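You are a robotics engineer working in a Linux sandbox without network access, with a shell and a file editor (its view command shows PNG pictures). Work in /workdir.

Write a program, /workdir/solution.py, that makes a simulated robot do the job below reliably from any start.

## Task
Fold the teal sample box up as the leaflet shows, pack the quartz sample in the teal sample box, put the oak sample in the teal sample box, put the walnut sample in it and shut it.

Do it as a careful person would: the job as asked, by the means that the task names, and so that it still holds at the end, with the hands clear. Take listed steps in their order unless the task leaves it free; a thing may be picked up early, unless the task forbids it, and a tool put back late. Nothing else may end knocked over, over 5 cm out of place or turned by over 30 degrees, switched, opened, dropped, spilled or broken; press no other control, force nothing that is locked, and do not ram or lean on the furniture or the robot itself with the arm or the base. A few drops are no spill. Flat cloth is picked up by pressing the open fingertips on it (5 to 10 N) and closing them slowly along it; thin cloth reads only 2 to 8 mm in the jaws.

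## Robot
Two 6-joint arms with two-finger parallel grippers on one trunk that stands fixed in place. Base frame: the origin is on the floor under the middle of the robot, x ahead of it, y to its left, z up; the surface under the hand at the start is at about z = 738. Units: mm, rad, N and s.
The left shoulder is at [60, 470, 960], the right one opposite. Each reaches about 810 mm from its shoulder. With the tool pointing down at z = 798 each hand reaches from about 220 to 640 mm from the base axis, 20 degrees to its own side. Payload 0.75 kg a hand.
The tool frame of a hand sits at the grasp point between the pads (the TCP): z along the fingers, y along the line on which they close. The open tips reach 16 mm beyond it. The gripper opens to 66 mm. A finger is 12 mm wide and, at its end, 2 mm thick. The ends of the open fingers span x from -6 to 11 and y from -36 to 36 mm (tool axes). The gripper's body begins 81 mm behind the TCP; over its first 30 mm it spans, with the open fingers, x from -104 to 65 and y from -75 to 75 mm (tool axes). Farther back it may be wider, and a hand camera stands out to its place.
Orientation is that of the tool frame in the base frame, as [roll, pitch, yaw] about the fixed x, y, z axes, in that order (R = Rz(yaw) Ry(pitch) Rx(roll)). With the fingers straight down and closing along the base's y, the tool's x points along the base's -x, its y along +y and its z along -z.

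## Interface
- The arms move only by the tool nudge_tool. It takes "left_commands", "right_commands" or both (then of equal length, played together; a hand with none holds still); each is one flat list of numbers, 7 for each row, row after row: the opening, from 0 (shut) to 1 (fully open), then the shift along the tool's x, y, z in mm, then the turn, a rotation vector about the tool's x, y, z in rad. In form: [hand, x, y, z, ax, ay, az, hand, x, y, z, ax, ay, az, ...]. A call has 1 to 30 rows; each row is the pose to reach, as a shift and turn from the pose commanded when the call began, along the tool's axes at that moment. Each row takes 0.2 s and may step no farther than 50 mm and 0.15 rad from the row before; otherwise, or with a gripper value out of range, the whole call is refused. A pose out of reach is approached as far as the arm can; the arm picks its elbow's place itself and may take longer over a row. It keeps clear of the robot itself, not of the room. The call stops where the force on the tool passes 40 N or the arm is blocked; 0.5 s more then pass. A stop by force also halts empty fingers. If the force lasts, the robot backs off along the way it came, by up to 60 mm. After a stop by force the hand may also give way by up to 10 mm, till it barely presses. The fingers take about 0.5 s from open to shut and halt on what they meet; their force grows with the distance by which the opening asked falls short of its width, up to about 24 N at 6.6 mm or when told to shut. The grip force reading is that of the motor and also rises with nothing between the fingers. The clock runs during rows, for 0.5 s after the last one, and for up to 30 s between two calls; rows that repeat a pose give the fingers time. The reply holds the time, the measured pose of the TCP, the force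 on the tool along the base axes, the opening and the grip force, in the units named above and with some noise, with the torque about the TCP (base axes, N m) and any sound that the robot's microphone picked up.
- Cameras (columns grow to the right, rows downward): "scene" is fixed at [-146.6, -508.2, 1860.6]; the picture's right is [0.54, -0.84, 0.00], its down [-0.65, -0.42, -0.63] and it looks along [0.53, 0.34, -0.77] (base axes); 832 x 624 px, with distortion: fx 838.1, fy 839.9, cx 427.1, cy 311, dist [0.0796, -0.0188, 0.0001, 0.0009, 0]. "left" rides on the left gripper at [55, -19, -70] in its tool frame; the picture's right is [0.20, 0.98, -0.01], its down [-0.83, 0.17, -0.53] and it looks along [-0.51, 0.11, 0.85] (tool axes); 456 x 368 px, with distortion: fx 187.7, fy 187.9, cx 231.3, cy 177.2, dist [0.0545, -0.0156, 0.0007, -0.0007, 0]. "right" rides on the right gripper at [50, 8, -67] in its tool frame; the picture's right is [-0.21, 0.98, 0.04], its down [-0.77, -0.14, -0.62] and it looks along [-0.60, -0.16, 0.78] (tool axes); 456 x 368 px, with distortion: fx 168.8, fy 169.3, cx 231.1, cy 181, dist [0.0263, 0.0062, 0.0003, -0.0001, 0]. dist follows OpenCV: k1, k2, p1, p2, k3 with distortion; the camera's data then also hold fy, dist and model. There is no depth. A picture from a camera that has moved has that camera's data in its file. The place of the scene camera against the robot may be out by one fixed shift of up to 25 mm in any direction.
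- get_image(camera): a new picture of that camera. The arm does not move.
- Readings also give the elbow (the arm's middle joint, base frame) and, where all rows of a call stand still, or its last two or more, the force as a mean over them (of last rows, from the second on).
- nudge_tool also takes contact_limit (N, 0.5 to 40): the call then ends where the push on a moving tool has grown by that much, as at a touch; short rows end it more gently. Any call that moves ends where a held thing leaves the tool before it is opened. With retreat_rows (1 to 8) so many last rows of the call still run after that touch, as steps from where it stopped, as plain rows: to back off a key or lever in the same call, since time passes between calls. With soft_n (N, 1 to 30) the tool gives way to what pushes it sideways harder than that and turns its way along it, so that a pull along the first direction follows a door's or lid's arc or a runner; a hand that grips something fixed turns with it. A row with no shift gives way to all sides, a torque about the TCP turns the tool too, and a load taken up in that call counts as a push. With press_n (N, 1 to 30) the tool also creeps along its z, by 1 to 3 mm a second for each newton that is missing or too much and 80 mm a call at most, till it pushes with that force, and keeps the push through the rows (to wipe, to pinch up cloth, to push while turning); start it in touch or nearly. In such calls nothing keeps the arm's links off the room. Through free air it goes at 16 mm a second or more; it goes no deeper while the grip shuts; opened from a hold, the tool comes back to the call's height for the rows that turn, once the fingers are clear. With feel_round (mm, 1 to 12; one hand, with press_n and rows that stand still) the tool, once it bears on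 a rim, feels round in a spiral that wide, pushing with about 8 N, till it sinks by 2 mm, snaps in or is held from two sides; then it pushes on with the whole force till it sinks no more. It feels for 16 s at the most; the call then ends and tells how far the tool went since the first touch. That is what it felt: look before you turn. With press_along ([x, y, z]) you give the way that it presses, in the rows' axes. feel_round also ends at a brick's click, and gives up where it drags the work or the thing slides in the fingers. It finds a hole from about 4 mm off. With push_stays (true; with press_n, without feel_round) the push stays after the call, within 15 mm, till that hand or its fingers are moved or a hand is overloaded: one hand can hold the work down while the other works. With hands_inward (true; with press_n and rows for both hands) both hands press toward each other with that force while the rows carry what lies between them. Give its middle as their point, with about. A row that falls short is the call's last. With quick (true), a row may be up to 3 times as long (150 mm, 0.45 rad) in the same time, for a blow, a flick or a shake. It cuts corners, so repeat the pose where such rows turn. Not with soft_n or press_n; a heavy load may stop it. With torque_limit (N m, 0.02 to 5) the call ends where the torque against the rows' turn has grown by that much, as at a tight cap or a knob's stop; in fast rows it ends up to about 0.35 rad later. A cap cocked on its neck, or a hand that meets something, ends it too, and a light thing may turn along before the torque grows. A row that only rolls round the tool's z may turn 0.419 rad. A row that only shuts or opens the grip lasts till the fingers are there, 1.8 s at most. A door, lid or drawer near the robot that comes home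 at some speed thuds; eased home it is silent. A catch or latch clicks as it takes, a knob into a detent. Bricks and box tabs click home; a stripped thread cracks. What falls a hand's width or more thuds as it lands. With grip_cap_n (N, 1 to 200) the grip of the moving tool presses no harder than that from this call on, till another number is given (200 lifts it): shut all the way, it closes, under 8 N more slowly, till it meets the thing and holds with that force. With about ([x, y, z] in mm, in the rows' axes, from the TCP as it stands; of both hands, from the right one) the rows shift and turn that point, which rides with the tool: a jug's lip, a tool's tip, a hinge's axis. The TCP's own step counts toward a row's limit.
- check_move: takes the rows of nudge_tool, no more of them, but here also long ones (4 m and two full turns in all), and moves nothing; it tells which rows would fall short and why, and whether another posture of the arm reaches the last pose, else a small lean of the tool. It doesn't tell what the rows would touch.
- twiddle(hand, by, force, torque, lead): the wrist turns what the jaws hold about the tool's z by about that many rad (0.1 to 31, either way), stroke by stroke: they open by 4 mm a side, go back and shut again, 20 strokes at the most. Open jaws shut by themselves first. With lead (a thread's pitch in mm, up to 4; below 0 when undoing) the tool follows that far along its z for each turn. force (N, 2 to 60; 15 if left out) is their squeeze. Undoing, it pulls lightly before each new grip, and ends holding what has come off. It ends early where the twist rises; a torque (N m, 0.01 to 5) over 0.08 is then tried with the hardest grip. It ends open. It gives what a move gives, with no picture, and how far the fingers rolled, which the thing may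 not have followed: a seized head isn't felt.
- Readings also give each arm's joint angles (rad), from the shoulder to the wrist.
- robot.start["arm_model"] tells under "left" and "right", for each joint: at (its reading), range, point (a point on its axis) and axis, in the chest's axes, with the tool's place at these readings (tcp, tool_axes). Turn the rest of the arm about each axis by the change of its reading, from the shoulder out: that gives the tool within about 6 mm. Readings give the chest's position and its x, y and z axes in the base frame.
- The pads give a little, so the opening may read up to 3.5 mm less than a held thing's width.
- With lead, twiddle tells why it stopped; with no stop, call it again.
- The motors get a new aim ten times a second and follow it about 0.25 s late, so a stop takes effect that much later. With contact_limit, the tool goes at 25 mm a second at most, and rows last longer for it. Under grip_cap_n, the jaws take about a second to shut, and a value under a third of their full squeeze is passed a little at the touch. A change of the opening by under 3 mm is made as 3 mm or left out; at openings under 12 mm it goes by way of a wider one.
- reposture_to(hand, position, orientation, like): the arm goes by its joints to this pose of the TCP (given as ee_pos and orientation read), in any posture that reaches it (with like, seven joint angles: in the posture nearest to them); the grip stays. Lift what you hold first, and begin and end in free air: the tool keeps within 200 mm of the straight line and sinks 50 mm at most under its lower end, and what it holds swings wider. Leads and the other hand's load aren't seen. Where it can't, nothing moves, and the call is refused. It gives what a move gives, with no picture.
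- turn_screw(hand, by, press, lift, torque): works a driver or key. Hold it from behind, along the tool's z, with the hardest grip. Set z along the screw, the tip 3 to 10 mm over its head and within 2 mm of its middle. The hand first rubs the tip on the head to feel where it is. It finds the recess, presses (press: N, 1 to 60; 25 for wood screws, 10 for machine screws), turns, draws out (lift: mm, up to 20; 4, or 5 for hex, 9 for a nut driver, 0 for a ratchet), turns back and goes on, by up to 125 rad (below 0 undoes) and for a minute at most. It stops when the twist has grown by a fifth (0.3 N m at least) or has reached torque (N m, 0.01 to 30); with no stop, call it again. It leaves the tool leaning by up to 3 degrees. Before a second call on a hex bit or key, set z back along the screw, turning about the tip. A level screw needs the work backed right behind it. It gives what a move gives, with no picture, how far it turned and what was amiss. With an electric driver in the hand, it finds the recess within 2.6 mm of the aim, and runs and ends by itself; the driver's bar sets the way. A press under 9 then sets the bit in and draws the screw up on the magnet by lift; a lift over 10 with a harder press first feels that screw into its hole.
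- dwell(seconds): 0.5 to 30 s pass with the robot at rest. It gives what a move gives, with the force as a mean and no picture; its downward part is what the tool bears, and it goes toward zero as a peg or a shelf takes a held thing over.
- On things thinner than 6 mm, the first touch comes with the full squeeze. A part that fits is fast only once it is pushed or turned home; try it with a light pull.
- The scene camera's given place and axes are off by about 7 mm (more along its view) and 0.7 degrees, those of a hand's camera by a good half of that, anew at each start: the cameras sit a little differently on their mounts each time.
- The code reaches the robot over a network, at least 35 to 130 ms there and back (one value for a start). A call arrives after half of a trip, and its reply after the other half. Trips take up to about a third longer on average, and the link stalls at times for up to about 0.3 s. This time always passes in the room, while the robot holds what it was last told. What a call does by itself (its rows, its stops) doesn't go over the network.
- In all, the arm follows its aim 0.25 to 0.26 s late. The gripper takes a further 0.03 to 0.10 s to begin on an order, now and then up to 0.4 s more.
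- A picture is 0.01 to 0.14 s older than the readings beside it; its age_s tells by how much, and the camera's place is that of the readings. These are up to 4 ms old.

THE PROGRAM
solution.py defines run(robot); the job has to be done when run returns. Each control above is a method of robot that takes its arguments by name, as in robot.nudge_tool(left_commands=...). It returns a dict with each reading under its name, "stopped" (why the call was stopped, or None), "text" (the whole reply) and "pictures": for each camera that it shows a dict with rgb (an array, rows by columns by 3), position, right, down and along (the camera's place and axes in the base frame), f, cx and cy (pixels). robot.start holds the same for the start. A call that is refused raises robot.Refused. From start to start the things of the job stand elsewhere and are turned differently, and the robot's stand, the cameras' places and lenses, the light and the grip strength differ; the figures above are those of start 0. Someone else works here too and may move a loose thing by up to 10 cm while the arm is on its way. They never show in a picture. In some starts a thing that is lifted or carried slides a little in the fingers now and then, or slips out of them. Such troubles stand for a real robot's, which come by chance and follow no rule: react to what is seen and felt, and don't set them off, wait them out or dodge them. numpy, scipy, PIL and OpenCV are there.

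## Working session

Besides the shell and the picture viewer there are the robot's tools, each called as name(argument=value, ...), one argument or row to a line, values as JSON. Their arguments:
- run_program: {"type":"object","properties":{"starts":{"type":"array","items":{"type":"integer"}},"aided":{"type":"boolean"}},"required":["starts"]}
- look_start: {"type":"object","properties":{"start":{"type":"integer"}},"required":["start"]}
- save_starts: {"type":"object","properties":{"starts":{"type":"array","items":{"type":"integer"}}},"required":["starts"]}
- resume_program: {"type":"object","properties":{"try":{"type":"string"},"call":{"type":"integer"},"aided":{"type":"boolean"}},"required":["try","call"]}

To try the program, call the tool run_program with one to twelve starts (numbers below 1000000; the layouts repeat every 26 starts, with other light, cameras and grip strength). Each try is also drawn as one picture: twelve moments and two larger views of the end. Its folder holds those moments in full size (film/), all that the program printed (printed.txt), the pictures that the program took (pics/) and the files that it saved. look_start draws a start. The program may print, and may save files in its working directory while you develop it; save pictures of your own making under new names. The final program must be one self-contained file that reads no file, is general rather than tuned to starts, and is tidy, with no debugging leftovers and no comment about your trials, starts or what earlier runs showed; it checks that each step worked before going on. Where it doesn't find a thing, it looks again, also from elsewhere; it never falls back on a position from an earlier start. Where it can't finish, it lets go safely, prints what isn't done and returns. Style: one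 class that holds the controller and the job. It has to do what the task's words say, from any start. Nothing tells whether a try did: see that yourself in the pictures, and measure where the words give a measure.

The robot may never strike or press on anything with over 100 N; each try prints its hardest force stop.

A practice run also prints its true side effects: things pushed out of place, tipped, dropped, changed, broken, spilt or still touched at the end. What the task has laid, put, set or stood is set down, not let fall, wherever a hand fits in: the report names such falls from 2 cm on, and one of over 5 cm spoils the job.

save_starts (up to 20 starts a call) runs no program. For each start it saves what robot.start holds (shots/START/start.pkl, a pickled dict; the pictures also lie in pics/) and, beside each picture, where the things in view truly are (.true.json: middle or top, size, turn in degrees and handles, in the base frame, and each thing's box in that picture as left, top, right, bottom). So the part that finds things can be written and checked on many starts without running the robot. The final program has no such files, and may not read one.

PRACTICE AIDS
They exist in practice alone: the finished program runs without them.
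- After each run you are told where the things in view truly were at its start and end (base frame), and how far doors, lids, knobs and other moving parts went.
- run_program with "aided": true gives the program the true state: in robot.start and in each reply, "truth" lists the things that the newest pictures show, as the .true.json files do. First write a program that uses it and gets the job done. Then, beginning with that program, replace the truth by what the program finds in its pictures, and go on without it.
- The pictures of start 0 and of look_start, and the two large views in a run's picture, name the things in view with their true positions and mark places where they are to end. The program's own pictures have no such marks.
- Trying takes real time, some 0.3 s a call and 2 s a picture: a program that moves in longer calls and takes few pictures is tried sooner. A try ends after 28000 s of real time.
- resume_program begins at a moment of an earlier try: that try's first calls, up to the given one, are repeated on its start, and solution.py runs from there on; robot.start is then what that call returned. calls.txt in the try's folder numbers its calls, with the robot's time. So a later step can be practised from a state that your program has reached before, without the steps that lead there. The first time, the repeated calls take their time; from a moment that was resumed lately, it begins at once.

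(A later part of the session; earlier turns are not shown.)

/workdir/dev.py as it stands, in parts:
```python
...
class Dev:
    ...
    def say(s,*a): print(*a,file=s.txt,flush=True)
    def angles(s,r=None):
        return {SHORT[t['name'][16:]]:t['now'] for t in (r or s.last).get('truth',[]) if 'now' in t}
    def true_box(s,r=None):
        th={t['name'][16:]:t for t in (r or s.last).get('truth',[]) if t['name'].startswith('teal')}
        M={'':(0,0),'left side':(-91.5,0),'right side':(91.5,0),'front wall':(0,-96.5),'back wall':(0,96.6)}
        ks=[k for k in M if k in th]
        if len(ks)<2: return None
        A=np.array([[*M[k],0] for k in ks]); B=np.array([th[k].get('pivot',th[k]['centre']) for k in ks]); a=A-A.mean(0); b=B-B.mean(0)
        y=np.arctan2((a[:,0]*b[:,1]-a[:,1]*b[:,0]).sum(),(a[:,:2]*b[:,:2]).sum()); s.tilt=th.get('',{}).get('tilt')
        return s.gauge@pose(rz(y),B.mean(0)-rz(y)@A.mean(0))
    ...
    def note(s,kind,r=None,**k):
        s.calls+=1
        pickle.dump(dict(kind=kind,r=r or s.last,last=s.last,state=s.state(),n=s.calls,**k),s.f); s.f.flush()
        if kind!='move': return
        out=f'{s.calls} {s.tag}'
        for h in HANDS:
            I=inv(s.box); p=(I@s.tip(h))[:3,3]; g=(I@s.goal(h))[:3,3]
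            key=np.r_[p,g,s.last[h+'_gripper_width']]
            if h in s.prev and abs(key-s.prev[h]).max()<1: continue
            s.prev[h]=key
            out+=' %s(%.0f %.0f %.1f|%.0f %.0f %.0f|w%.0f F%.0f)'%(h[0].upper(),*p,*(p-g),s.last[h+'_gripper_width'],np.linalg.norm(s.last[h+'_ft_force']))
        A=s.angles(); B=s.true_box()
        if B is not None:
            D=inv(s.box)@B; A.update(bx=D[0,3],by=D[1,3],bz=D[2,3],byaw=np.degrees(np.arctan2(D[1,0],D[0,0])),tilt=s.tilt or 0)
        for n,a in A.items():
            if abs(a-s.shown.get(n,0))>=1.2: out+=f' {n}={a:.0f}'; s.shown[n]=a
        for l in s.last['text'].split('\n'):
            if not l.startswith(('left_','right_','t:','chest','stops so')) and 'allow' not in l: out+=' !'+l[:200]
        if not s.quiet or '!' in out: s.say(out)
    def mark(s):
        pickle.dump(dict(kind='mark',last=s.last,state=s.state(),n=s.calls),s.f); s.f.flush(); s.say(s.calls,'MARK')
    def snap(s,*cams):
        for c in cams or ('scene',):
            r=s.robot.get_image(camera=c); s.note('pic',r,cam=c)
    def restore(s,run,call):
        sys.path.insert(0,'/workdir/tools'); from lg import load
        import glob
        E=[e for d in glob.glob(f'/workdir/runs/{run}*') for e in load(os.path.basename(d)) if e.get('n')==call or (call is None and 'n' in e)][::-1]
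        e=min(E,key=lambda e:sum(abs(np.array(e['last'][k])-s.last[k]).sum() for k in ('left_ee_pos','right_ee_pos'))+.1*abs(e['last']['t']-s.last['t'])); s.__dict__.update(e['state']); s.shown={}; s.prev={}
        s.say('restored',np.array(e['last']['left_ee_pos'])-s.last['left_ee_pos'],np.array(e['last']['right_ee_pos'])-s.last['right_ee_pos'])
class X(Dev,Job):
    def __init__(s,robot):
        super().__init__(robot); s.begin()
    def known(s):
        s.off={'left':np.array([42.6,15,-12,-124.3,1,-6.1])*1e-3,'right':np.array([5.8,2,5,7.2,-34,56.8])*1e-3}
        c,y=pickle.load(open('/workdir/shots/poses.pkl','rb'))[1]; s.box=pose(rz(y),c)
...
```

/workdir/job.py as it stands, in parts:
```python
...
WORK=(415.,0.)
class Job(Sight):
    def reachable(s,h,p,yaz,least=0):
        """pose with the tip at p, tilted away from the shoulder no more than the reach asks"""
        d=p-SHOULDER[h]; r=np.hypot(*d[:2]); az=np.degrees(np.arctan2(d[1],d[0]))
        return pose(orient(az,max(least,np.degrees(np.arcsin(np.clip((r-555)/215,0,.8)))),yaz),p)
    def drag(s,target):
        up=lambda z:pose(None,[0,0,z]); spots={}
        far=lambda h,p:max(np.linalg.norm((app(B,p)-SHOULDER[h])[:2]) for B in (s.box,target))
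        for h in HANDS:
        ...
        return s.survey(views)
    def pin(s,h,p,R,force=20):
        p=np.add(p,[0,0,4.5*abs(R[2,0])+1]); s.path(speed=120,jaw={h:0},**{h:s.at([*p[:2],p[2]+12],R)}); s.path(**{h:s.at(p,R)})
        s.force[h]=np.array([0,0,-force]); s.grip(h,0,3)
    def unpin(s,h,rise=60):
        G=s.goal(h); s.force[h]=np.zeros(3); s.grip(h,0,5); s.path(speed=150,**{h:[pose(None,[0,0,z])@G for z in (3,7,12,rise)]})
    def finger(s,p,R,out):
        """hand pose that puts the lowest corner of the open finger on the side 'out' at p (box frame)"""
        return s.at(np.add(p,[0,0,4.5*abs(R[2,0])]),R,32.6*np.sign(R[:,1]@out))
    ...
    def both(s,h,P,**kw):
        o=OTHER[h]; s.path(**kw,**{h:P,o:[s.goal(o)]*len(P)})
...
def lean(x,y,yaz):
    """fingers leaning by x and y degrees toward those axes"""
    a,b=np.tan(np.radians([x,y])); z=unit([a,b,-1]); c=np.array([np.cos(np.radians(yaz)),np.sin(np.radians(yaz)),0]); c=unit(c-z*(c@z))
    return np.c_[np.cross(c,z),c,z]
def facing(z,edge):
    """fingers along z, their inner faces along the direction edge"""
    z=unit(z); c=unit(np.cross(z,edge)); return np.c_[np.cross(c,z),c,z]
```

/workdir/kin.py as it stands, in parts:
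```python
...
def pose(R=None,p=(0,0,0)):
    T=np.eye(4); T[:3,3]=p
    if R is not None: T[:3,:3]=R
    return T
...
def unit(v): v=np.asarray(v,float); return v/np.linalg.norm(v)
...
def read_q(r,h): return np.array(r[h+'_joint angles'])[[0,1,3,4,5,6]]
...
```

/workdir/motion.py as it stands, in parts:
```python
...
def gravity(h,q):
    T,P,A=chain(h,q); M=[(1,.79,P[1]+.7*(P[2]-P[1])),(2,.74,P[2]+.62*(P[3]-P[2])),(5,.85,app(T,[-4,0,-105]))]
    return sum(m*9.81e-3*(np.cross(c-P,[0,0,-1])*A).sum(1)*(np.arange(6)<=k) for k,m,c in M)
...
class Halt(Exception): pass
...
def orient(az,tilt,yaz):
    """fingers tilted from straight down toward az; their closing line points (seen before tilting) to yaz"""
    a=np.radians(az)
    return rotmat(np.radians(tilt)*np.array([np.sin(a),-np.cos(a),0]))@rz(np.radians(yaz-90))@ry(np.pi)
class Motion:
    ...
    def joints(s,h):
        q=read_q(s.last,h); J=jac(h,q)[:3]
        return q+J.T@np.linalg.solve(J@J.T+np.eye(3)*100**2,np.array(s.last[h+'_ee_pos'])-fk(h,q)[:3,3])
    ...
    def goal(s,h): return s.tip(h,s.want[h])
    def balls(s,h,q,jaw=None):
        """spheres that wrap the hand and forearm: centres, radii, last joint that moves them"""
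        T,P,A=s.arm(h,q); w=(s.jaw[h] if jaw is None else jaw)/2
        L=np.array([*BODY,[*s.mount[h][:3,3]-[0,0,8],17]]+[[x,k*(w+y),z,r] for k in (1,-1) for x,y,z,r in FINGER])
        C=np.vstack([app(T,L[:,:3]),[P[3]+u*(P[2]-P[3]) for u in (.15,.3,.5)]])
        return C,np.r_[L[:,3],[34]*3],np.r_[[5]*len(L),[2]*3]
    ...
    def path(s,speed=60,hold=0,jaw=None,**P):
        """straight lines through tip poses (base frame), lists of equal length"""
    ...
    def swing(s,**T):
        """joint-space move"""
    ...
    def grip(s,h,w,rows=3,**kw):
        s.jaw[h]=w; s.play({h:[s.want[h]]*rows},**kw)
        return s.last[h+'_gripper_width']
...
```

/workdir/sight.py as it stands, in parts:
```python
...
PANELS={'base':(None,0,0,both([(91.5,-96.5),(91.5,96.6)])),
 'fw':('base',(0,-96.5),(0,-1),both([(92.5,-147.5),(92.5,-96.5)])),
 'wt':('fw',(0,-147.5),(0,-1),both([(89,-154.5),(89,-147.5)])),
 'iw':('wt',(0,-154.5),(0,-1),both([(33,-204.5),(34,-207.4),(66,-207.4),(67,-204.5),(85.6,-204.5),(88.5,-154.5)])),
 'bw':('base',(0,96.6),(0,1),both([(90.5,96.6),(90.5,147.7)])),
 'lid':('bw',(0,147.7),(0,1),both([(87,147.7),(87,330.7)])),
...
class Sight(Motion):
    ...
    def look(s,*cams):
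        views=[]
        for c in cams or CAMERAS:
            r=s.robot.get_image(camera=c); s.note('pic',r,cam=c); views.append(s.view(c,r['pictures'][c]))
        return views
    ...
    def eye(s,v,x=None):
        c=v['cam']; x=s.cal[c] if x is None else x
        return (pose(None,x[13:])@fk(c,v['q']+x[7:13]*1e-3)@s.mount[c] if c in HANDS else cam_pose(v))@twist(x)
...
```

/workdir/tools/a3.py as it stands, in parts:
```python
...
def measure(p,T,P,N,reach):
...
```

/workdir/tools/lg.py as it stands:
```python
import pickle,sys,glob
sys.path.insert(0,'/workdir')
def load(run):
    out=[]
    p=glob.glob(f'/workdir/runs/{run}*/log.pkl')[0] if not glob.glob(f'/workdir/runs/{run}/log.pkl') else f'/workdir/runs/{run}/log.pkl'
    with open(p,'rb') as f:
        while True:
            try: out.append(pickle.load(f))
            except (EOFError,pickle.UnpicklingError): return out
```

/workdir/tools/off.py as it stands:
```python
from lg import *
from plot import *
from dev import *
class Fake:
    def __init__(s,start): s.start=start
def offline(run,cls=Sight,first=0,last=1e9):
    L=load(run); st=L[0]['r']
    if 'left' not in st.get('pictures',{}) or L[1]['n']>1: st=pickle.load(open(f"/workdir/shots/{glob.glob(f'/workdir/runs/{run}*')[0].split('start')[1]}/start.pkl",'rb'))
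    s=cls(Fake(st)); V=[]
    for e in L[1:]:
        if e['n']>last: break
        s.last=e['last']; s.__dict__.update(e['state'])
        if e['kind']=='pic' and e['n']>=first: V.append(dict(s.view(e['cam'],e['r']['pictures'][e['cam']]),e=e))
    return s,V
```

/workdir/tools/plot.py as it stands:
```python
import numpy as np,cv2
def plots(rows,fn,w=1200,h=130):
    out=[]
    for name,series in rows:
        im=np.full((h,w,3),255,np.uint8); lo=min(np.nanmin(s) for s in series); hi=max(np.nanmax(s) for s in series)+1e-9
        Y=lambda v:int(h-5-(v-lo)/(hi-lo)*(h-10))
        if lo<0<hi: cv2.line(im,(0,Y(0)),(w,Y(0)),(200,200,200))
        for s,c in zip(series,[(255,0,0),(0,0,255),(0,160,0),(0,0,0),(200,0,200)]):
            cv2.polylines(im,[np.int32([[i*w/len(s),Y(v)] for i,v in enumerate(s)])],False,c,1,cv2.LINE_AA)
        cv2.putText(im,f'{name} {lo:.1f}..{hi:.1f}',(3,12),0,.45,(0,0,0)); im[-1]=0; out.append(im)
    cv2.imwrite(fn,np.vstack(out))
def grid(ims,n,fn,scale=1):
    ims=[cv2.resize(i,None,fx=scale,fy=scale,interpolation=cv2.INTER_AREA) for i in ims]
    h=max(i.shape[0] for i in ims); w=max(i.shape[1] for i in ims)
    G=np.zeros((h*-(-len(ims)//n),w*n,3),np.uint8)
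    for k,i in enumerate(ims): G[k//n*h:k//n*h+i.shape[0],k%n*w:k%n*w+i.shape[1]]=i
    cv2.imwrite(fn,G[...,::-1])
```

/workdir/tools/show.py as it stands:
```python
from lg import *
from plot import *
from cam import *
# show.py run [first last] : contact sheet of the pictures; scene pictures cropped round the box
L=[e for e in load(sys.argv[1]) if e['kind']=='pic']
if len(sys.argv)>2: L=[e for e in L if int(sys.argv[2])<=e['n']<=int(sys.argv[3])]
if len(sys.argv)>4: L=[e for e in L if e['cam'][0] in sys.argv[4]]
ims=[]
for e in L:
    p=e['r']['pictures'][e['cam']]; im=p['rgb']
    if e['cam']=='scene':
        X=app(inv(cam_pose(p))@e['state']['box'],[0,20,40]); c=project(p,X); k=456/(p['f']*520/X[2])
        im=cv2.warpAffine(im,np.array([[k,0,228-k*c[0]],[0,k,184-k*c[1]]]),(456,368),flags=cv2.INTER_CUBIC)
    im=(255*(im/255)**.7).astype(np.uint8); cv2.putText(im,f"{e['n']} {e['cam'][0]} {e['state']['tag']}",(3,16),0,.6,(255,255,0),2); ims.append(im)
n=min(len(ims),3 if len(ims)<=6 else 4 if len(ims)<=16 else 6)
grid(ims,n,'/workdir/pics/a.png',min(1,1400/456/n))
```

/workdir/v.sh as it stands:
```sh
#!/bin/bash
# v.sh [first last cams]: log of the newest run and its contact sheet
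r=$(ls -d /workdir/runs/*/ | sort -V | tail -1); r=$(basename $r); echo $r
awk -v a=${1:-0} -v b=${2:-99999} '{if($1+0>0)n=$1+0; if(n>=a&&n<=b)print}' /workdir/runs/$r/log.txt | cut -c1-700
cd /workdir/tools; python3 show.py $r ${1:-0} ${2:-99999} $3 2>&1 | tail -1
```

View /workdir/pics/a.png

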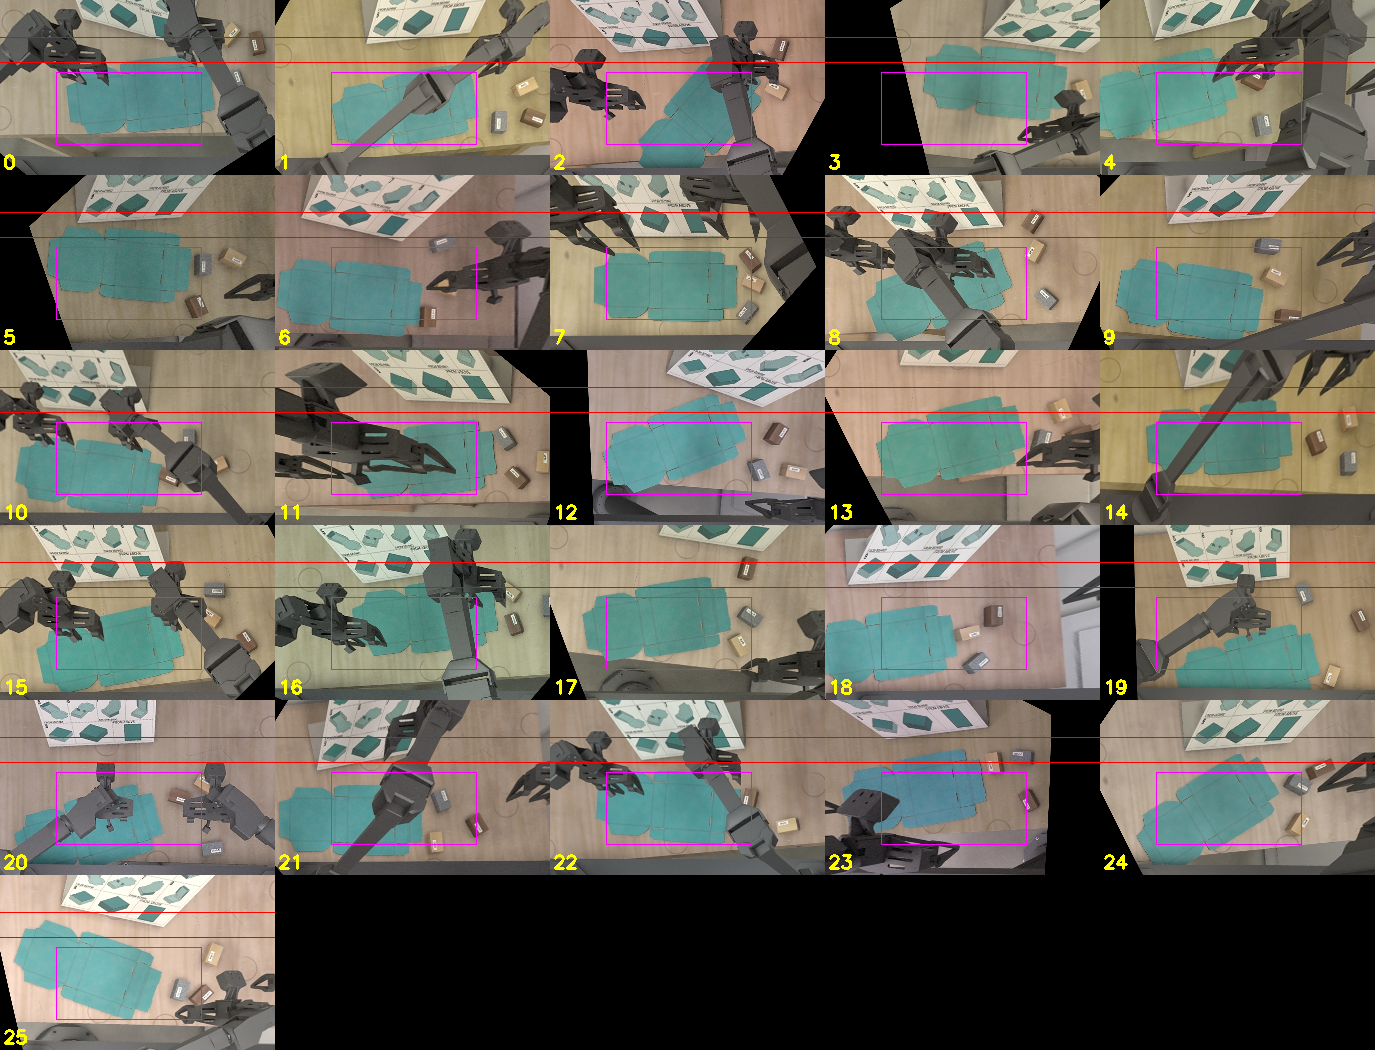

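```bash
cd /workdir && cat > solution.py <<'E'
import sys; sys.path.insert(0,'/workdir')
from dev import *
@guarded
def run(s):
    s.restore('029',86); at=s.at
    Y=np.array([0,1,0]); up=lambda z:pose(None,[0,0,z]); RL=lean(20,-35,90); h='right'
    out=np.array([1,0,0.]); U=np.array([0,0,1.]); c=np.array([91.5,-72,0])
    s.jaw['right']=66; s.jaw['left']=0; first=True
    for z,push in (((-.05,.6,-.8),12),((-.05,.6,-.8),18),((-.15,.65,-.75),12),((-.15,.65,-.75),18),((-.3,.75,-.59),12),((-.3,.75,-.59),18)):
        R=facing(z,Y); s.say('---',z,push)
        e=lambda a:np.cos(np.radians(a))*out+np.sin(np.radians(a))*U
        f=lambda a,r,dz=-1:s.finger(c+(51+r)*e(a)+dz*U,R,out)
        if first: s.swing(left=at([0,20,60],RL),right=f(0,8,60)); first=False
        else: s.path(speed=100,right=f(0,8,40))
        s.pin('left',[0,20,1.5],RL,22); s.box=s.true_box()
        s.finger_y['right']=32.6*np.sign(R[:,1]@out)
        try:
            s.path(right=f(0,6,8)); s.path(speed=25,right=[f(0,6,1),f(0,4,-2),f(0,0,-2.5)])
            s.push(h,-push*out-2*U); s.both(h,[f(0,-1,-2)],hold=4)
            s.push(h,-push*e(6)+3*e(96)); s.path(right=f(6,-1),hold=1)
            s.push(h,-push*e(12)+5*e(102)); s.path(right=f(12,-1),hold=1)
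            s.grip(h,66,8); s.grip(h,66,8)
        except Halt as x: pass
        s.push(h,0*U); s.both(h,[f(12,0),f(12,10)],hold=3); s.unpin('left',30)
E
```

```text
(no output)
```

resume_program(
  try="029_start0",
  call=86,
  aided=true,
)

```text
start 0: the program ran to its end; ended at 244 s after 84 calls; force stops 0; side effects: none; picture: runs/032_start0/film.png
truly, at the start (base frame, mm): teal sample box middle [460.0, -36.0, 739.0], turned 7.0 degrees; quartz sample middle [502.0, -336.0, 748.0], turned 19.0 degrees; teal sample box inside top [460.0, -34.0, 741.0], turned 7.0 degrees; oak sample middle [687.0, -310.0, 748.0], turned -41.0 degrees; walnut sample middle [656.0, -417.0, 748.0], turned -167.0 degrees; teal sample box left back ear middle [330.0, 72.0, 739.0], turned to 0.0 degrees (shut 90.0, open 0.0); teal sample box back wall middle [446.0, 86.0, 739.0], turned to -0.0 degrees (shut 90.0, open 0.0); teal sample box left side middle [343.0, -49.0, 739.0], turned to 0.0 degrees (shut 90.0, open 0.0); teal sample box left lid wing middle [326.0, 193.0, 739.0], turned to 0.0 degrees (shut 90.0, open 0.0); teal sample box lid middle [433.0, 202.0, 739.0], turned to 0.0 degrees (shut 90.0, open 0.0); teal sample box right back ear middle [562.0, 99.0, 739.0], turned to 0.0 degrees (shut 90.0, open 0.0); teal sample box inner wall middle [480.0, -214.0, 739.0], turned to 0.0 degrees (shut 90.0, open 0.0); teal sample box left front ear middle [357.0, -171.0, 739.0], turned to -0.0 degrees (shut 90.0, open 0.0); teal sample box wall top middle [477.0, -186.0, 739.0], turned to -0.0 degrees (shut 90.0, open 0.0); teal sample box right side middle [576.0, -22.0, 739.0], turned to 0.0 degrees (shut 90.0, open 0.0); teal sample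 box front wall middle [474.0, -157.0, 739.0], turned to -0.0 degrees (shut 90.0, open 0.0)
truly, at the end (base frame, mm): teal sample box middle [393.0, 14.0, 739.0], turned -24.0 degrees; teal sample box inside top [394.0, 16.0, 741.0], turned -24.0 degrees; oak sample middle [687.0, -310.0, 748.0], turned -41.0 degrees; walnut sample middle [656.0, -417.0, 748.0], turned -167.0 degrees; teal sample box right front ear middle [449.0, -146.0, 739.0], turned to 0.1 degrees (shut 90.0, open 0.0); teal sample box right side middle [500.0, -34.0, 739.0], turned to 0.0 degrees (shut 90.0, open 0.0); teal sample box back wall middle [443.0, 125.0, 739.0], turned to -0.0 degrees (shut 90.0, open 0.0); teal sample box left side middle [286.0, 62.0, 739.0], turned to 0.2 degrees (shut 90.0, open 0.0); teal sample box front wall middle [343.0, -98.0, 739.0], turned to 0.0 degrees (shut 90.0, open 0.0); teal sample box right back ear middle [550.0, 77.0, 740.0], turned to 0.3 degrees (shut 90.0, open 0.0); teal sample box wall top middle [331.0, -124.0, 739.0], turned to 0.2 degrees (shut 90.0, open 0.0); teal sample box left back ear middle [336.0, 173.0, 740.0], turned to 0.1 degrees (shut 90.0, open 0.0); teal sample box inner wall middle [319.0, -150.0, 739.0], turned to -0.0 degrees (shut 90.0, open 0.0); teal sample box left front ear middle [236.0, -50.0, 739.0], turned to -0.0 degrees (shut 90.0, open 0.0); teal sample box lid middle [491.0, 232.0, 739.0], turned to 0.0 degrees (shut 90.0, open 0.0); teal sample box right lid wing middle [590.0, 191.0, 739.0], turned to 0.0 degrees (shut 90.0, open 0.0)
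truly, parts that move: teal sample box left back ear turns from 90 (shut) to 0 (open) degrees: 0 at the start, 0 to 0.1 on the way, 0.1 at the end; teal sample box back wall turns from 90 (shut) to 0 (open) degrees: -0 at the start, -0 to -0 on the way, -0 at the end; teal sample box left side turns from 90 (shut) to 0 (open) degrees: 0 at the start, 0 to 0.2 on the way, 0.2 at the end; teal sample box left lid wing turns from 90 (shut) to 0 (open) degrees: 0 at the start, 0 to 0.1 on the way, 0.1 at the end; teal sample box lid turns from 90 (shut) to 0 (open) degrees: 0 at the start, 0 to 0 on the way, 0 at the end; teal sample box right back ear turns from 90 (shut) to 0 (open) degrees: 0 at the start, 0 to 0.3 on the way, 0.3 at the end; teal sample box inner wall turns from 90 (shut) to 0 (open) degrees: 0 at the start, 0 to 0 on the way, -0 at the end; teal sample box left front ear turns from 90 (shut) to 0 (open) degrees: -0 at the start, -0 to -0 on the way, -0 at the end
```

```bash
cd /workdir && ./v.sh | sed -E 's/ L\([^)]*\)//' | grep -v -E '^[0-9]+ *$' | grep -v 'R([0-9-]* [0-9-]* [3-9][0-9]\.[0-9]|-\?[0-9] [^=]*$'
```

```text
032_start0
restored [ 0.1  0.  -0.1] [-0.1 -0.1  0.2]
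--- (-0.05, 0.6, -0.8) 12
91  R(118 -71 13.4|2 1 1|w66 F5)
92  R(114 -72 6.4|4 -0 4|w66 F12)
93  R(104 -77 7.2|-5 -5 4|w66 F13) bx=-3 byaw=-2
94  R(103 -77 10.3|-5 -5 1|w66 F23) Rs=3
95  R(101 -78 16.3|-7 -6 2|w66 F17) Rs=9 by=-1
96  bx=-5
98  R(119 -72 14.5|0 0 -2|w66 F9) Rs=-0
99  by=-3
--- (-0.05, 0.6, -0.8) 18
103  bx=-3
105  R(115 -72 11.4|-1 0 -1|w66 F3) bx=-0 by=0 byaw=0
106  R(114 -72 6.1|4 0 4|w66 F10)
107  R(91 -76 8.1|-18 -4 5|w66 F13) bx=-10 by=-1 byaw=-7
108  R(90 -77 10.0|-18 -5 1|w66 F23)
109  R(47 -47 12.5|-61 25 -2|w66 F5)
110  R(42 -43 12.6|-66 29 -1|w66 F5)
112  R(117 -72 15.5|-2 0 -1|w66 F8)
--- (-0.15, 0.65, -0.75) 12
118  bx=-11 by=1
119  R(116 -72 19.1|-0 -0 2|w66 F12) bx=-0 byaw=-0
120  R(114 -73 10.6|4 -1 4|w66 F13)
121  R(106 -77 11.8|-4 -5 5|w66 F14) bx=-3 byaw=-1
122  R(105 -78 17.6|-5 -6 4|w66 F20) Rs=6 by=-1
123  R(104 -78 21.0|-5 -6 2|w66 F21) Rs=9
126  R(123 -72 21.6|3 0 1|w66 F4) Rs=0 bx=-4
127  bx=-2 by=-2
--- (-0.15, 0.65, -0.75) 18
133  R(118 -72 18.8|2 -0 2|w66 F3) bx=0 by=0 byaw=0
134  R(117 -72 10.9|6 0 4|w66 F11)
135  R(101 -81 12.8|-9 -9 6|w66 F22) bx=-5 byaw=-4
136  R(97 -82 14.8|-12 -10 1|w66 F23) bx=-7
137  R(97 -82 18.9|-12 -10 0|w66 F23) Rs=6
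138  byaw=-5
140  R(119 -75 20.1|-0 -3 -1|w66 F8) Rs=1 bx=-8 by=1
--- (-0.3, 0.75, -0.59) 12
147  R(121 -72 26.7|1 0 1|w66 F11) bx=0 by=0 byaw=-0
148  R(119 -72 19.7|6 0 4|w66 F11)
149  R(111 -77 20.6|-2 -5 5|w66 F21) bx=-2 byaw=-2
150  R(110 -78 28.0|-2 -6 6|w66 F18) Rs=8
151  R(109 -78 33.6|-2 -6 6|w66 F20) Rs=14 by=-1
154  R(124 -71 30.3|2 1 1|w66 F8) Rs=0
--- (-0.3, 0.75, -0.59) 18
161  R(121 -72 25.6|1 -0 -0|w66 F3) bx=0 by=0 byaw=-0
162  R(121 -72 19.8|7 0 5|w66 F9)
163  R(106 -78 21.4|-6 -6 6|w66 F21) bx=-4 by=2 byaw=-3
164  R(29 -52 27.2|-84 20 5|w66 F8) bx=-7 by=3 byaw=-5
165  R(36 -57 28.6|-75 15 1|w66 F10)
168  R(122 -72 28.9|-0 0 -1|w66 F8)
170  bx=-8
ZeroDivisionError: float division by zero
```

```bash
cd /workdir
cp job.py job_old.py
python3 - <<'E'
t=open('/workdir/job.py').read()
a=t.index("    def pin(")
t=t[:a]+'''    def spot(s,h,p,yaz=None):
        """nearly upright shut fingers with their end at p (box frame)"""
        T=s.reachable(h,app(s.box,p),90+20*SIDE[h] if yaz is None else yaz)
        return lift(T,4.5*abs(T[2,0]))
    def press(s,h,T,force=20):
        s.path(speed=120,**{h:lift(T,12)}); s.path(**{h:lift(T,1)}); s.force[h]=-force*UP; s.grip(h,0,4)
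    def unpin(s,h):
        G=s.goal(h); s.force[h]=0*UP; s.grip(h,s.jaw[h],4); s.path(speed=150,**{h:[lift(G,z) for z in (3,7,12,110)]})
    def finger(s,p,R,out,jaw=66):
        """hand pose that puts the lowest corner of the open finger on the side 'out' at p (box frame)"""
        return s.at(np.add(p,[0,0,4.5*abs(R[2,0])]),R,(jaw/2-.4)*np.sign(R[:,1]@out))
    def push(s,h,F):
        F=s.box[:3,:3]@np.array(F,float); s.force[h]=F; o=OTHER[h]
        if s.force[o][2]: s.force[o]=np.r_[-.5*F[:2],s.force[o][2]]
    def both(s,h,P,**kw):
        o=OTHER[h]; s.path(**kw,**{h:P,o:[s.goal(o)]*len(P)})
    def stand_back(s):
        s.jaw={h:66. for h in HANDS}
        s.swing(**{h:s.at([-20,30-140*SIDE[h],150],orient(90*SIDE[h],15,90+70*SIDE[h])) for h in HANDS})
    def inspect(s):
        s.stand_back(); s.measure(s.look())
    def lift_edge(s,h,c,out,length,R,top):
        """raise a flat panel by pushing a fingertip against its cut edge"""
        way=lambda a:turn(out,UP,a); bend=CREASE/length; push=7+.9*bend
        at=lambda a,r,z=-1:s.finger(c+(length+r)*way(a)+z*way(a+90),R,out)
        s.path(speed=120,**{h:at(0,7,12)})
        s.path(speed=25,**{h:[at(0,6,1),at(0,4,-2),at(0,0,-2.5)]})
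        s.push(h,-push*out-2*UP); s.both(h,[at(0,-1,-2)],hold=3); a=0
        for b in (10,25,45,top):
            s.push(h,-push*way(b)+bend*way(b+90)); s.both(h,[at(x,-1) for x in np.linspace(a,b,4)[1:]]); a=b
        s.push(h,0*UP); s.both(h,[at(top,0),at(top,4),at(top,15)])
    def fold_flat(s,name,h,along,z,pin,most):
        """fold a panel that lies on the table up and far over, so that it stays upright"""
        _,c,out,P=PANELS[name]; out=np.array([*out,0.]); edge=abs(np.cross(out,UP)); c=np.array([*c,0.])+along*edge
        length=(np.array(P)@out[:2]).max()-c@out; R=facing(z,edge*SIDE[h]); way=lambda a:turn(out,UP,a); s.tag=name
        def begin(T):
            s.jaw={h:66.,OTHER[h]:0.}; P=s.spot(OTHER[h],[*pin,1.5]); s.swing(**{OTHER[h]:lift(P,80),h:lift(T,70)}); s.press(OTHER[h],P)
        def end():
            s.path(speed=120,**{h:lift(s.goal(h),70)}); s.unpin(OTHER[h]); s.inspect()
        def at(a,extra=0):
            d=unit(unit(edge*(R[:,2]@edge)-R[:,2])+.07*out)
            return s.finger(c+length*way(a)-1.5*way(a+90)-12*(d if d@way(a+90)>0 else way(a))+extra*out,R,out)
        s.finger_y[h]=32.6*np.sign(R[:,1]@out)
        for k in range(4):
            if s.fold[name]>18: break
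            begin(s.finger(c+(length+7)*out,R,out)); s.lift_edge(h,c,out,length,R,70); end()
        else: raise Halt(name+' stays flat')
        a=s.fold[name]; begin(at(a,8)); s.path(speed=100,**{h:at(a,8)})
        for b in (a+15,90,125,most):
            s.push(h,CREASE/(length-10)*way(b+90)*(.5 if b<70 else 1)); s.both(h,[at(x) for x in np.linspace(a,b,5)[1:]]); a=b
        for k in range(3):
            s.bear(h,s.box[:3,:3]@way(a+90),16); s.grip(h,66,5)
        s.push(h,0*UP); s.both(h,[at(x) for x in np.linspace(most,60,7)[1:]]); s.finger_y[h]=0; end()
    def bear(s,h,n,most):
        """raise the push along n (base frame) by what the tip's lag asks"""
        p=[0,s.finger_y[h],0]; J=jac(h,s.want[h]+s.off[h],TIP[:3,3]+p)[:3]; lag=(app(s.goal(h),p)-app(s.tip(h),p))@n
        s.force[h]=n*np.clip(np.linalg.norm(s.force[h])+lag/((n@J)**2/STIFF*1e-3).sum(),0,most)
    def fold_ear(s,name,most):
        side,c,out,_=PANELS[name]; k=PANELS[side][2][0]; out=np.array([*out,0.]); h='left' if out[1]>0 else 'right'; o=OTHER[h]; s.tag=name
        c=np.array([k*91.5,c[1],28]); way=lambda a:turn(out,-k*AHEAD,a)
        at=lambda a:s.spot(h,c+40*way(a)-12*way(a+90),90)
        G=s.at([k*91.5,-out[1]*25,28],facing([0,out[1]*(.6 if k>0 else .3),-1],[0,SIDE[o],0]))
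        s.jaw={h:0.,o:50.}; a=s.fold[name]-20; s.swing(**{o:lift(G,60),h:lift(at(a),60)}); s.path(speed=100,**{o:G,h:at(a)})
        s.grip(o,0,1); s.force[o]=-8*UP; s.grip(o,0,2)
        s.path(**{h:[at(x) for x in np.linspace(a,most,12)[1:]]},hold=3); s.snap('scene',h)
        s.path(**{h:[at(x) for x in np.linspace(most,70,6)[1:]]})
        s.force[o]=0*UP; s.grip(o,0,2); s.grip(o,50,1); s.path(speed=120,**{g:lift(s.goal(g),70) for g in HANDS}); s.inspect()
def facing(z,edge):
    """fingers along z, their inner faces along the direction edge"""
    z=unit(z); c=unit(np.cross(z,edge)); return np.c_[np.cross(c,z),c,z]
def lift(T,z): return pose(None,[0,0,z])@T
def turn(a,b,deg): return np.cos(np.radians(deg))*a+np.sin(np.radians(deg))*b
'''
t=t.replace("class Job","AHEAD,LEFT,UP=np.eye(3)\nCREASE=230.\nclass Job")
open('/workdir/job.py','w').write(t)
t=open('/workdir/dev.py').read()
t=t.replace("    def known(s):","""    def measure(s,views):
        s.fold.update(s.seen); s.box=s.true_box(dict(truth=list(s.things.values()))); s.say('   fold',{k:round(v) for k,v in s.fold.items() if abs(v)>1.5},'box',s.box[:3,3],round(np.degrees(np.arctan2(s.box[1,0],s.box[0,0])),1))
    def known(s):""")
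t=t.replace("super().__init__(robot); s.begin()","super().__init__(robot); s.begin(); s.fold={n:0. for n in PANELS}; s.seen={}; s.things={}")
t=t.replace("        if kind!='move': return\n","        if kind=='move': s.things={}\n        s.seen.update(s.angles(r)); s.things.update({t['name']:t for t in (r or s.last).get('truth',[])})\n        if kind!='move': return\n")
t=t.replace("if abs(a-s.shown.get(n,0))>=1.2","if abs(a-s.shown.get(n,0))>=1.8")
t=t.replace("        if not s.quiet or '!' in out: s.say(out)","        if not s.quiet or '!' in out or (s.quiet==2 and '=' in out): s.say(out)")
open('/workdir/dev.py','w').write(t)
E
cat > solution.py <<'E'
import sys; sys.path.insert(0,'/workdir')
from dev import *
@guarded
def run(s):
    s.restore('029',86); s.quiet=2
    s.fold_flat('Rs','right',-60,(-.12,.62,-.78),(-60,-35),156); s.mark()
    s.fold_flat('Ls','right',-60,(.2,.4,-.9),(55,-30),156); s.mark()
    s.fold_ear('Rfe',158); s.mark()
    s.fold_ear('Lfe',158); s.mark()
E
```

```text
(no output)
```

resume_program(
  try="029_start0",
  call=86,
  aided=true,
)

```text
start 0: the program ran to its end; ended at 141 s after 14 calls; force stops 1, the hardest at 40 N; side effects: sample box is still touched; picture: runs/033_start0/film.png
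truly, at the start (base frame, mm): teal sample box middle [460.0, -36.0, 739.0], turned 7.0 degrees; quartz sample middle [502.0, -336.0, 748.0], turned 19.0 degrees; teal sample box inside top [460.0, -34.0, 741.0], turned 7.0 degrees; oak sample middle [687.0, -310.0, 748.0], turned -41.0 degrees; walnut sample middle [656.0, -417.0, 748.0], turned -167.0 degrees; teal sample box left back ear middle [330.0, 72.0, 739.0], turned to 0.0 degrees (shut 90.0, open 0.0); teal sample box back wall middle [446.0, 86.0, 739.0], turned to -0.0 degrees (shut 90.0, open 0.0); teal sample box left side middle [343.0, -49.0, 739.0], turned to 0.0 degrees (shut 90.0, open 0.0); teal sample box left lid wing middle [326.0, 193.0, 739.0], turned to 0.0 degrees (shut 90.0, open 0.0); teal sample box lid middle [433.0, 202.0, 739.0], turned to 0.0 degrees (shut 90.0, open 0.0); teal sample box right back ear middle [562.0, 99.0, 739.0], turned to 0.0 degrees (shut 90.0, open 0.0); teal sample box inner wall middle [480.0, -214.0, 739.0], turned to 0.0 degrees (shut 90.0, open 0.0); teal sample box left front ear middle [357.0, -171.0, 739.0], turned to -0.0 degrees (shut 90.0, open 0.0); teal sample box wall top middle [477.0, -186.0, 739.0], turned to -0.0 degrees (shut 90.0, open 0.0); teal sample box right side middle [576.0, -22.0, 739.0], turned to 0.0 degrees (shut 90.0, open 0.0); teal sample box front wall middle [474.0, -157.0, 739.0], turned to -0.0 degrees (shut 90.0, open 0.0)
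truly, at the end (base frame, mm): teal sample box middle [422.0, 3.0, 739.0], turned -3.0 degrees; quartz sample middle [502.0, -336.0, 748.0], turned 19.0 degrees; teal sample box inside top [422.0, 5.0, 741.0], turned -3.0 degrees; oak sample middle [687.0, -310.0, 748.0], turned -41.0 degrees; walnut sample middle [656.0, -417.0, 748.0], turned -167.0 degrees; teal sample box left side middle [305.0, 9.0, 739.0], turned to 0.0 degrees (shut 90.0, open 0.0); teal sample box front wall middle [416.0, -119.0, 739.0], turned to 0.1 degrees (shut 90.0, open 0.0); teal sample box right front ear middle [533.0, -125.0, 742.0], turned to 0.0 degrees (shut 90.0, open 0.0); teal sample box left front ear middle [299.0, -114.0, 739.0], turned to 0.1 degrees (shut 90.0, open 0.0); teal sample box right side middle [539.0, -3.0, 742.0], turned to 5.7 degrees (shut 90.0, open 0.0); teal sample box wall top middle [415.0, -148.0, 739.0], turned to 0.2 degrees (shut 90.0, open 0.0); teal sample box inner wall middle [413.0, -176.0, 740.0], turned to -0.0 degrees (shut 90.0, open 0.0); teal sample box back wall middle [428.0, 125.0, 739.0], turned to 0.0 degrees (shut 90.0, open 0.0); teal sample box left back ear middle [311.0, 130.0, 739.0], turned to 0.0 degrees (shut 90.0, open 0.0); teal sample box right back ear middle [545.0, 119.0, 742.0], turned to 0.0 degrees (shut 90.0, open 0.0); teal sample box lid middle [434.0, 242.0, 739.0], turned to -0.0 degrees (shut 90.0, open 0.0)
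truly, parts that move: teal sample box left back ear turns from 90 (shut) to 0 (open) degrees: 0 at the start, 0 to 0 on the way, 0 at the end; teal sample box back wall turns from 90 (shut) to 0 (open) degrees: -0 at the start, -0 to -0 on the way, 0 at the end; teal sample box left side turns from 90 (shut) to 0 (open) degrees: 0 at the start, 0 to 0 on the way, 0 at the end; teal sample box left lid wing turns from 90 (shut) to 0 (open) degrees: 0 at the start, 0 to 0.1 on the way, 0.1 at the end; teal sample box lid turns from 90 (shut) to 0 (open) degrees: 0 at the start, 0 to 0 on the way, -0 at the end; teal sample box right back ear turns from 90 (shut) to 0 (open) degrees: 0 at the start, 0 to 0 on the way, 0 at the end; teal sample box inner wall turns from 90 (shut) to 0 (open) degrees: 0 at the start, 0 to 0 on the way, -0 at the end; teal sample box left front ear turns from 90 (shut) to 0 (open) degrees: -0 at the start, -0 to 0.1 on the way, 0.1 at the end
```

```bash
cd /workdir && ./v.sh
```

```text
033_start0
restored [ 0.1  0.  -0.1] [-0.1 -0.1  0.2]
93 Rs L(-64 -34 0.5|-4 1 -2|w0 F27) R(107 -64 10.2|-2 -4 4|w66 F26) bx=-2
94 Rs R(105 -65 21.9|-3 -5 6|w66 F27) Rs=13 by=-2
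95 Rs L(-66 -35 0.5|-6 0 -2|w0 F28) R(100 -69 29.3|-5 -9 1|w66 F26) Rs=21 bx=-4 by=-4 byaw=-2
96 Rs R(48 -40 27.8|-47 20 -15|w66 F16) Rs=6
99 Rs L(-61 -34 0.7|-1 1 -2|w0 F3) R(78 -62 83.3|0 0 0|w66 F4) !stopped in row 3 (right hand): the force on the tool passed its limit at 40 N (the readings are from after the stop); the commanded pose is now the measured one
9999 EXC Halt('stopped in row 3 (right hand): the force on the tool passed its limit at 40 N (the readings are from after the stop); the commanded pose is now the measured one') [('run', 6), ('fold_flat', 82), ('end', 75), ('path', 117), ('play', 102)]
```

```bash
cd /workdir/tools && python3 -c "
from off import *
L=load('033_start0')
for e in L[1:]:
    if e['kind']=='move': print(e['n'],e['last']['t'],np.array(e['last']['right_ft_force']),e['state']['force']['right'],np.array(e['last']['left_ft_force']),(read_q(e['last'],'right')*57.3))
p=L[-1]['r']['pictures']['scene']['rgb']
from PIL import Image
Image.fromarray((255*(p[200:560,200:680]/255)**.7).astype(np.uint8)).resize((960,720),3).save('/workdir/pics/a.png')
"
```

```text
87 126.1 [-6.6 -3.7  2. ] [0. 0. 0.] [-6.3 10.8  2. ] [ 27.9  58.2  48.1  45.3  64.1 106.9]
88 127.3 [-6.1 -2.9  2. ] [0. 0. 0.] [0.9 0.  2.8] [ 27.9  58.2  48.1  45.3  64.1 106.9]
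89 128.1 [-6.1 -4.2  1.9] [0. 0. 0.] [-0.2 -1.1  2.3] [ 27.9  58.2  48.1  45.3  64.1 106.9]
90 129.5 [-6.4 -3.7  1.7] [0. 0. 0.] [ 1.6 -1.8 21.3] [ 27.9  58.2  48.1  45.3  64.1 106.9]
91 130.7 [-11.4  -5.1   3.1] [0. 0. 0.] [ 1.2 -2.3 21.1] [ 28.   64.4  47.1  46.5  60.5 103.9]
92 132.3 [12.4  6.5 -4.6] [0. 0. 0.] [ 1.4 -2.  22.9] [ 28.   64.9  48.5  47.7  58.9 102. ]
93 133.7 [24.7  7.2 -5. ] [-11.1   0.   -2. ] [-4.1 -1.3 26.9] [ 27.8  64.1  50.   47.9  60.5 100.9]
94 134.9 [25.6  6.7 -6. ] [-11.7   0.    2.5] [-10.3   8.7  28.9] [ 27.7  62.2  51.4  47.8  61.  101.3]
95 136.2 [24.4  5.7 -5.3] [-11.9   0.   -0.6] [-4.5 -1.5 27.2] [ 27.6  60.   54.3  47.7  60.9 101.2]
96 137.4 [12.6  7.3 -5.9] [-11.    0.   -4.6] [-4.1 -0.8 27.6] [ 32.5  58.   58.6  48.   61.5 102.3]
97 138.6 [11.5  6.9 -5.2] [-8.   0.  -8.8] [-6.9  5.6 27.1] [ 32.2  53.8  65.6  48.5  58.7 101.4]
98 139.8 [ -3.7   2.  -19.4] [0. 0. 0.] [-2.3  2.6 24. ] [ 31.4  52.9  64.3  47.5  56.6 100.1]
99 141.2 [2.7 1.5 1.7] [0. 0. 0.] [ 0.4 -0.5  2.7] [ 29.   52.7  58.1  46.9  64.9 106.1]
```

View /workdir/pics/a.png

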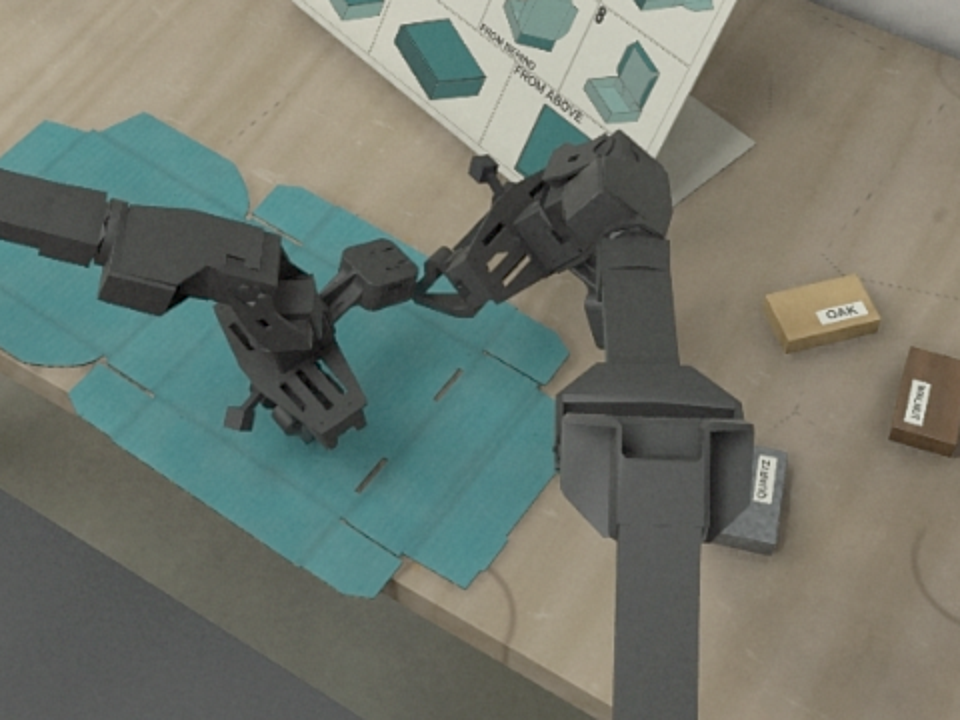

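```bash
cd /workdir/tools && cat > k1.py <<'E'
from off import *
s,V=offline('033_start0',Job,first=999,last=99)
a=s.balls('left',s.joints('left')); b=s.balls('right',s.joints('right'))
D=np.linalg.norm(a[0][:,None]-b[0],axis=2)-a[1][:,None]-b[1]; print('gap',D.min(),np.unravel_index(D.argmin(),D.shape))
np.set_printoptions(precision=2)
for h in HANDS:
    T=[];E=[];G=[]
    for run in ('028_start0','029_start0','030_start0','031_start0','032_start0','033_start0'):
        for e in load(run)[1:]:
            if e['kind']!='move' or e['last']['stopped']: continue
            s.last=e['last']; q=s.joints(h); qc=ik(h,e['state']['cmd'][h],q)[0]
            if abs(q[4])<.3: continue
            J=jac(h,q); T.append(-(J[:3].T@s.last[h+'_ft_force']*1e-3+J[3:].T@s.last[h+'_wrist_torque'])); E.append(qc-q); G.append(gravity(h,q))
    T,E,G=map(np.array,(T,E,G))
    for j in range(6):
        A=np.c_[T[:,j],G[:,j],np.ones(len(T))]; w=np.ones(len(T))
        for it in range(8):
            x=np.linalg.lstsq(A*w[:,None],E[:,j]*w,rcond=None)[0]; r=A@x-E[:,j]; w=1/np.sqrt(1+(r/.001)**2)
        print(h,j,'K %.0f sag %.2f bias %.1f res %.1f range %.1f'%(1/x[0],x[1]*1e3,x[2]*1e3,np.median(abs(r))*1e3,E[:,j].std()*1e3))
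E
python3 k1.py
```

```text
gap 13.406131992088802 (np.int64(4), np.int64(16))
left 0 K 78 sag 0.00 bias -0.5 res 3.6 range 18.3
left 1 K 231 sag -0.71 bias -9.7 res 5.9 range 22.9
left 2 K 264 sag -3.49 bias 3.0 res 2.7 range 11.3
left 3 K 72 sag -11.91 bias -2.0 res 3.9 range 10.3
left 4 K 274 sag -2.03 bias -0.3 res 3.3 range 7.1
left 5 K 29 sag -25.65 bias -0.3 res 4.1 range 8.1
right 0 K 93 sag 0.00 bias 0.5 res 5.5 range 30.9
right 1 K 244 sag -1.87 bias -8.3 res 8.2 range 24.8
right 2 K 296 sag -3.29 bias 7.6 res 3.7 range 13.0
right 3 K 98 sag -13.59 bias -2.0 res 2.6 range 7.4
right 4 K 201 sag 0.26 bias 0.8 res 4.8 range 12.5
right 5 K 17 sag -131.49 bias 0.1 res 3.7 range 8.3
```

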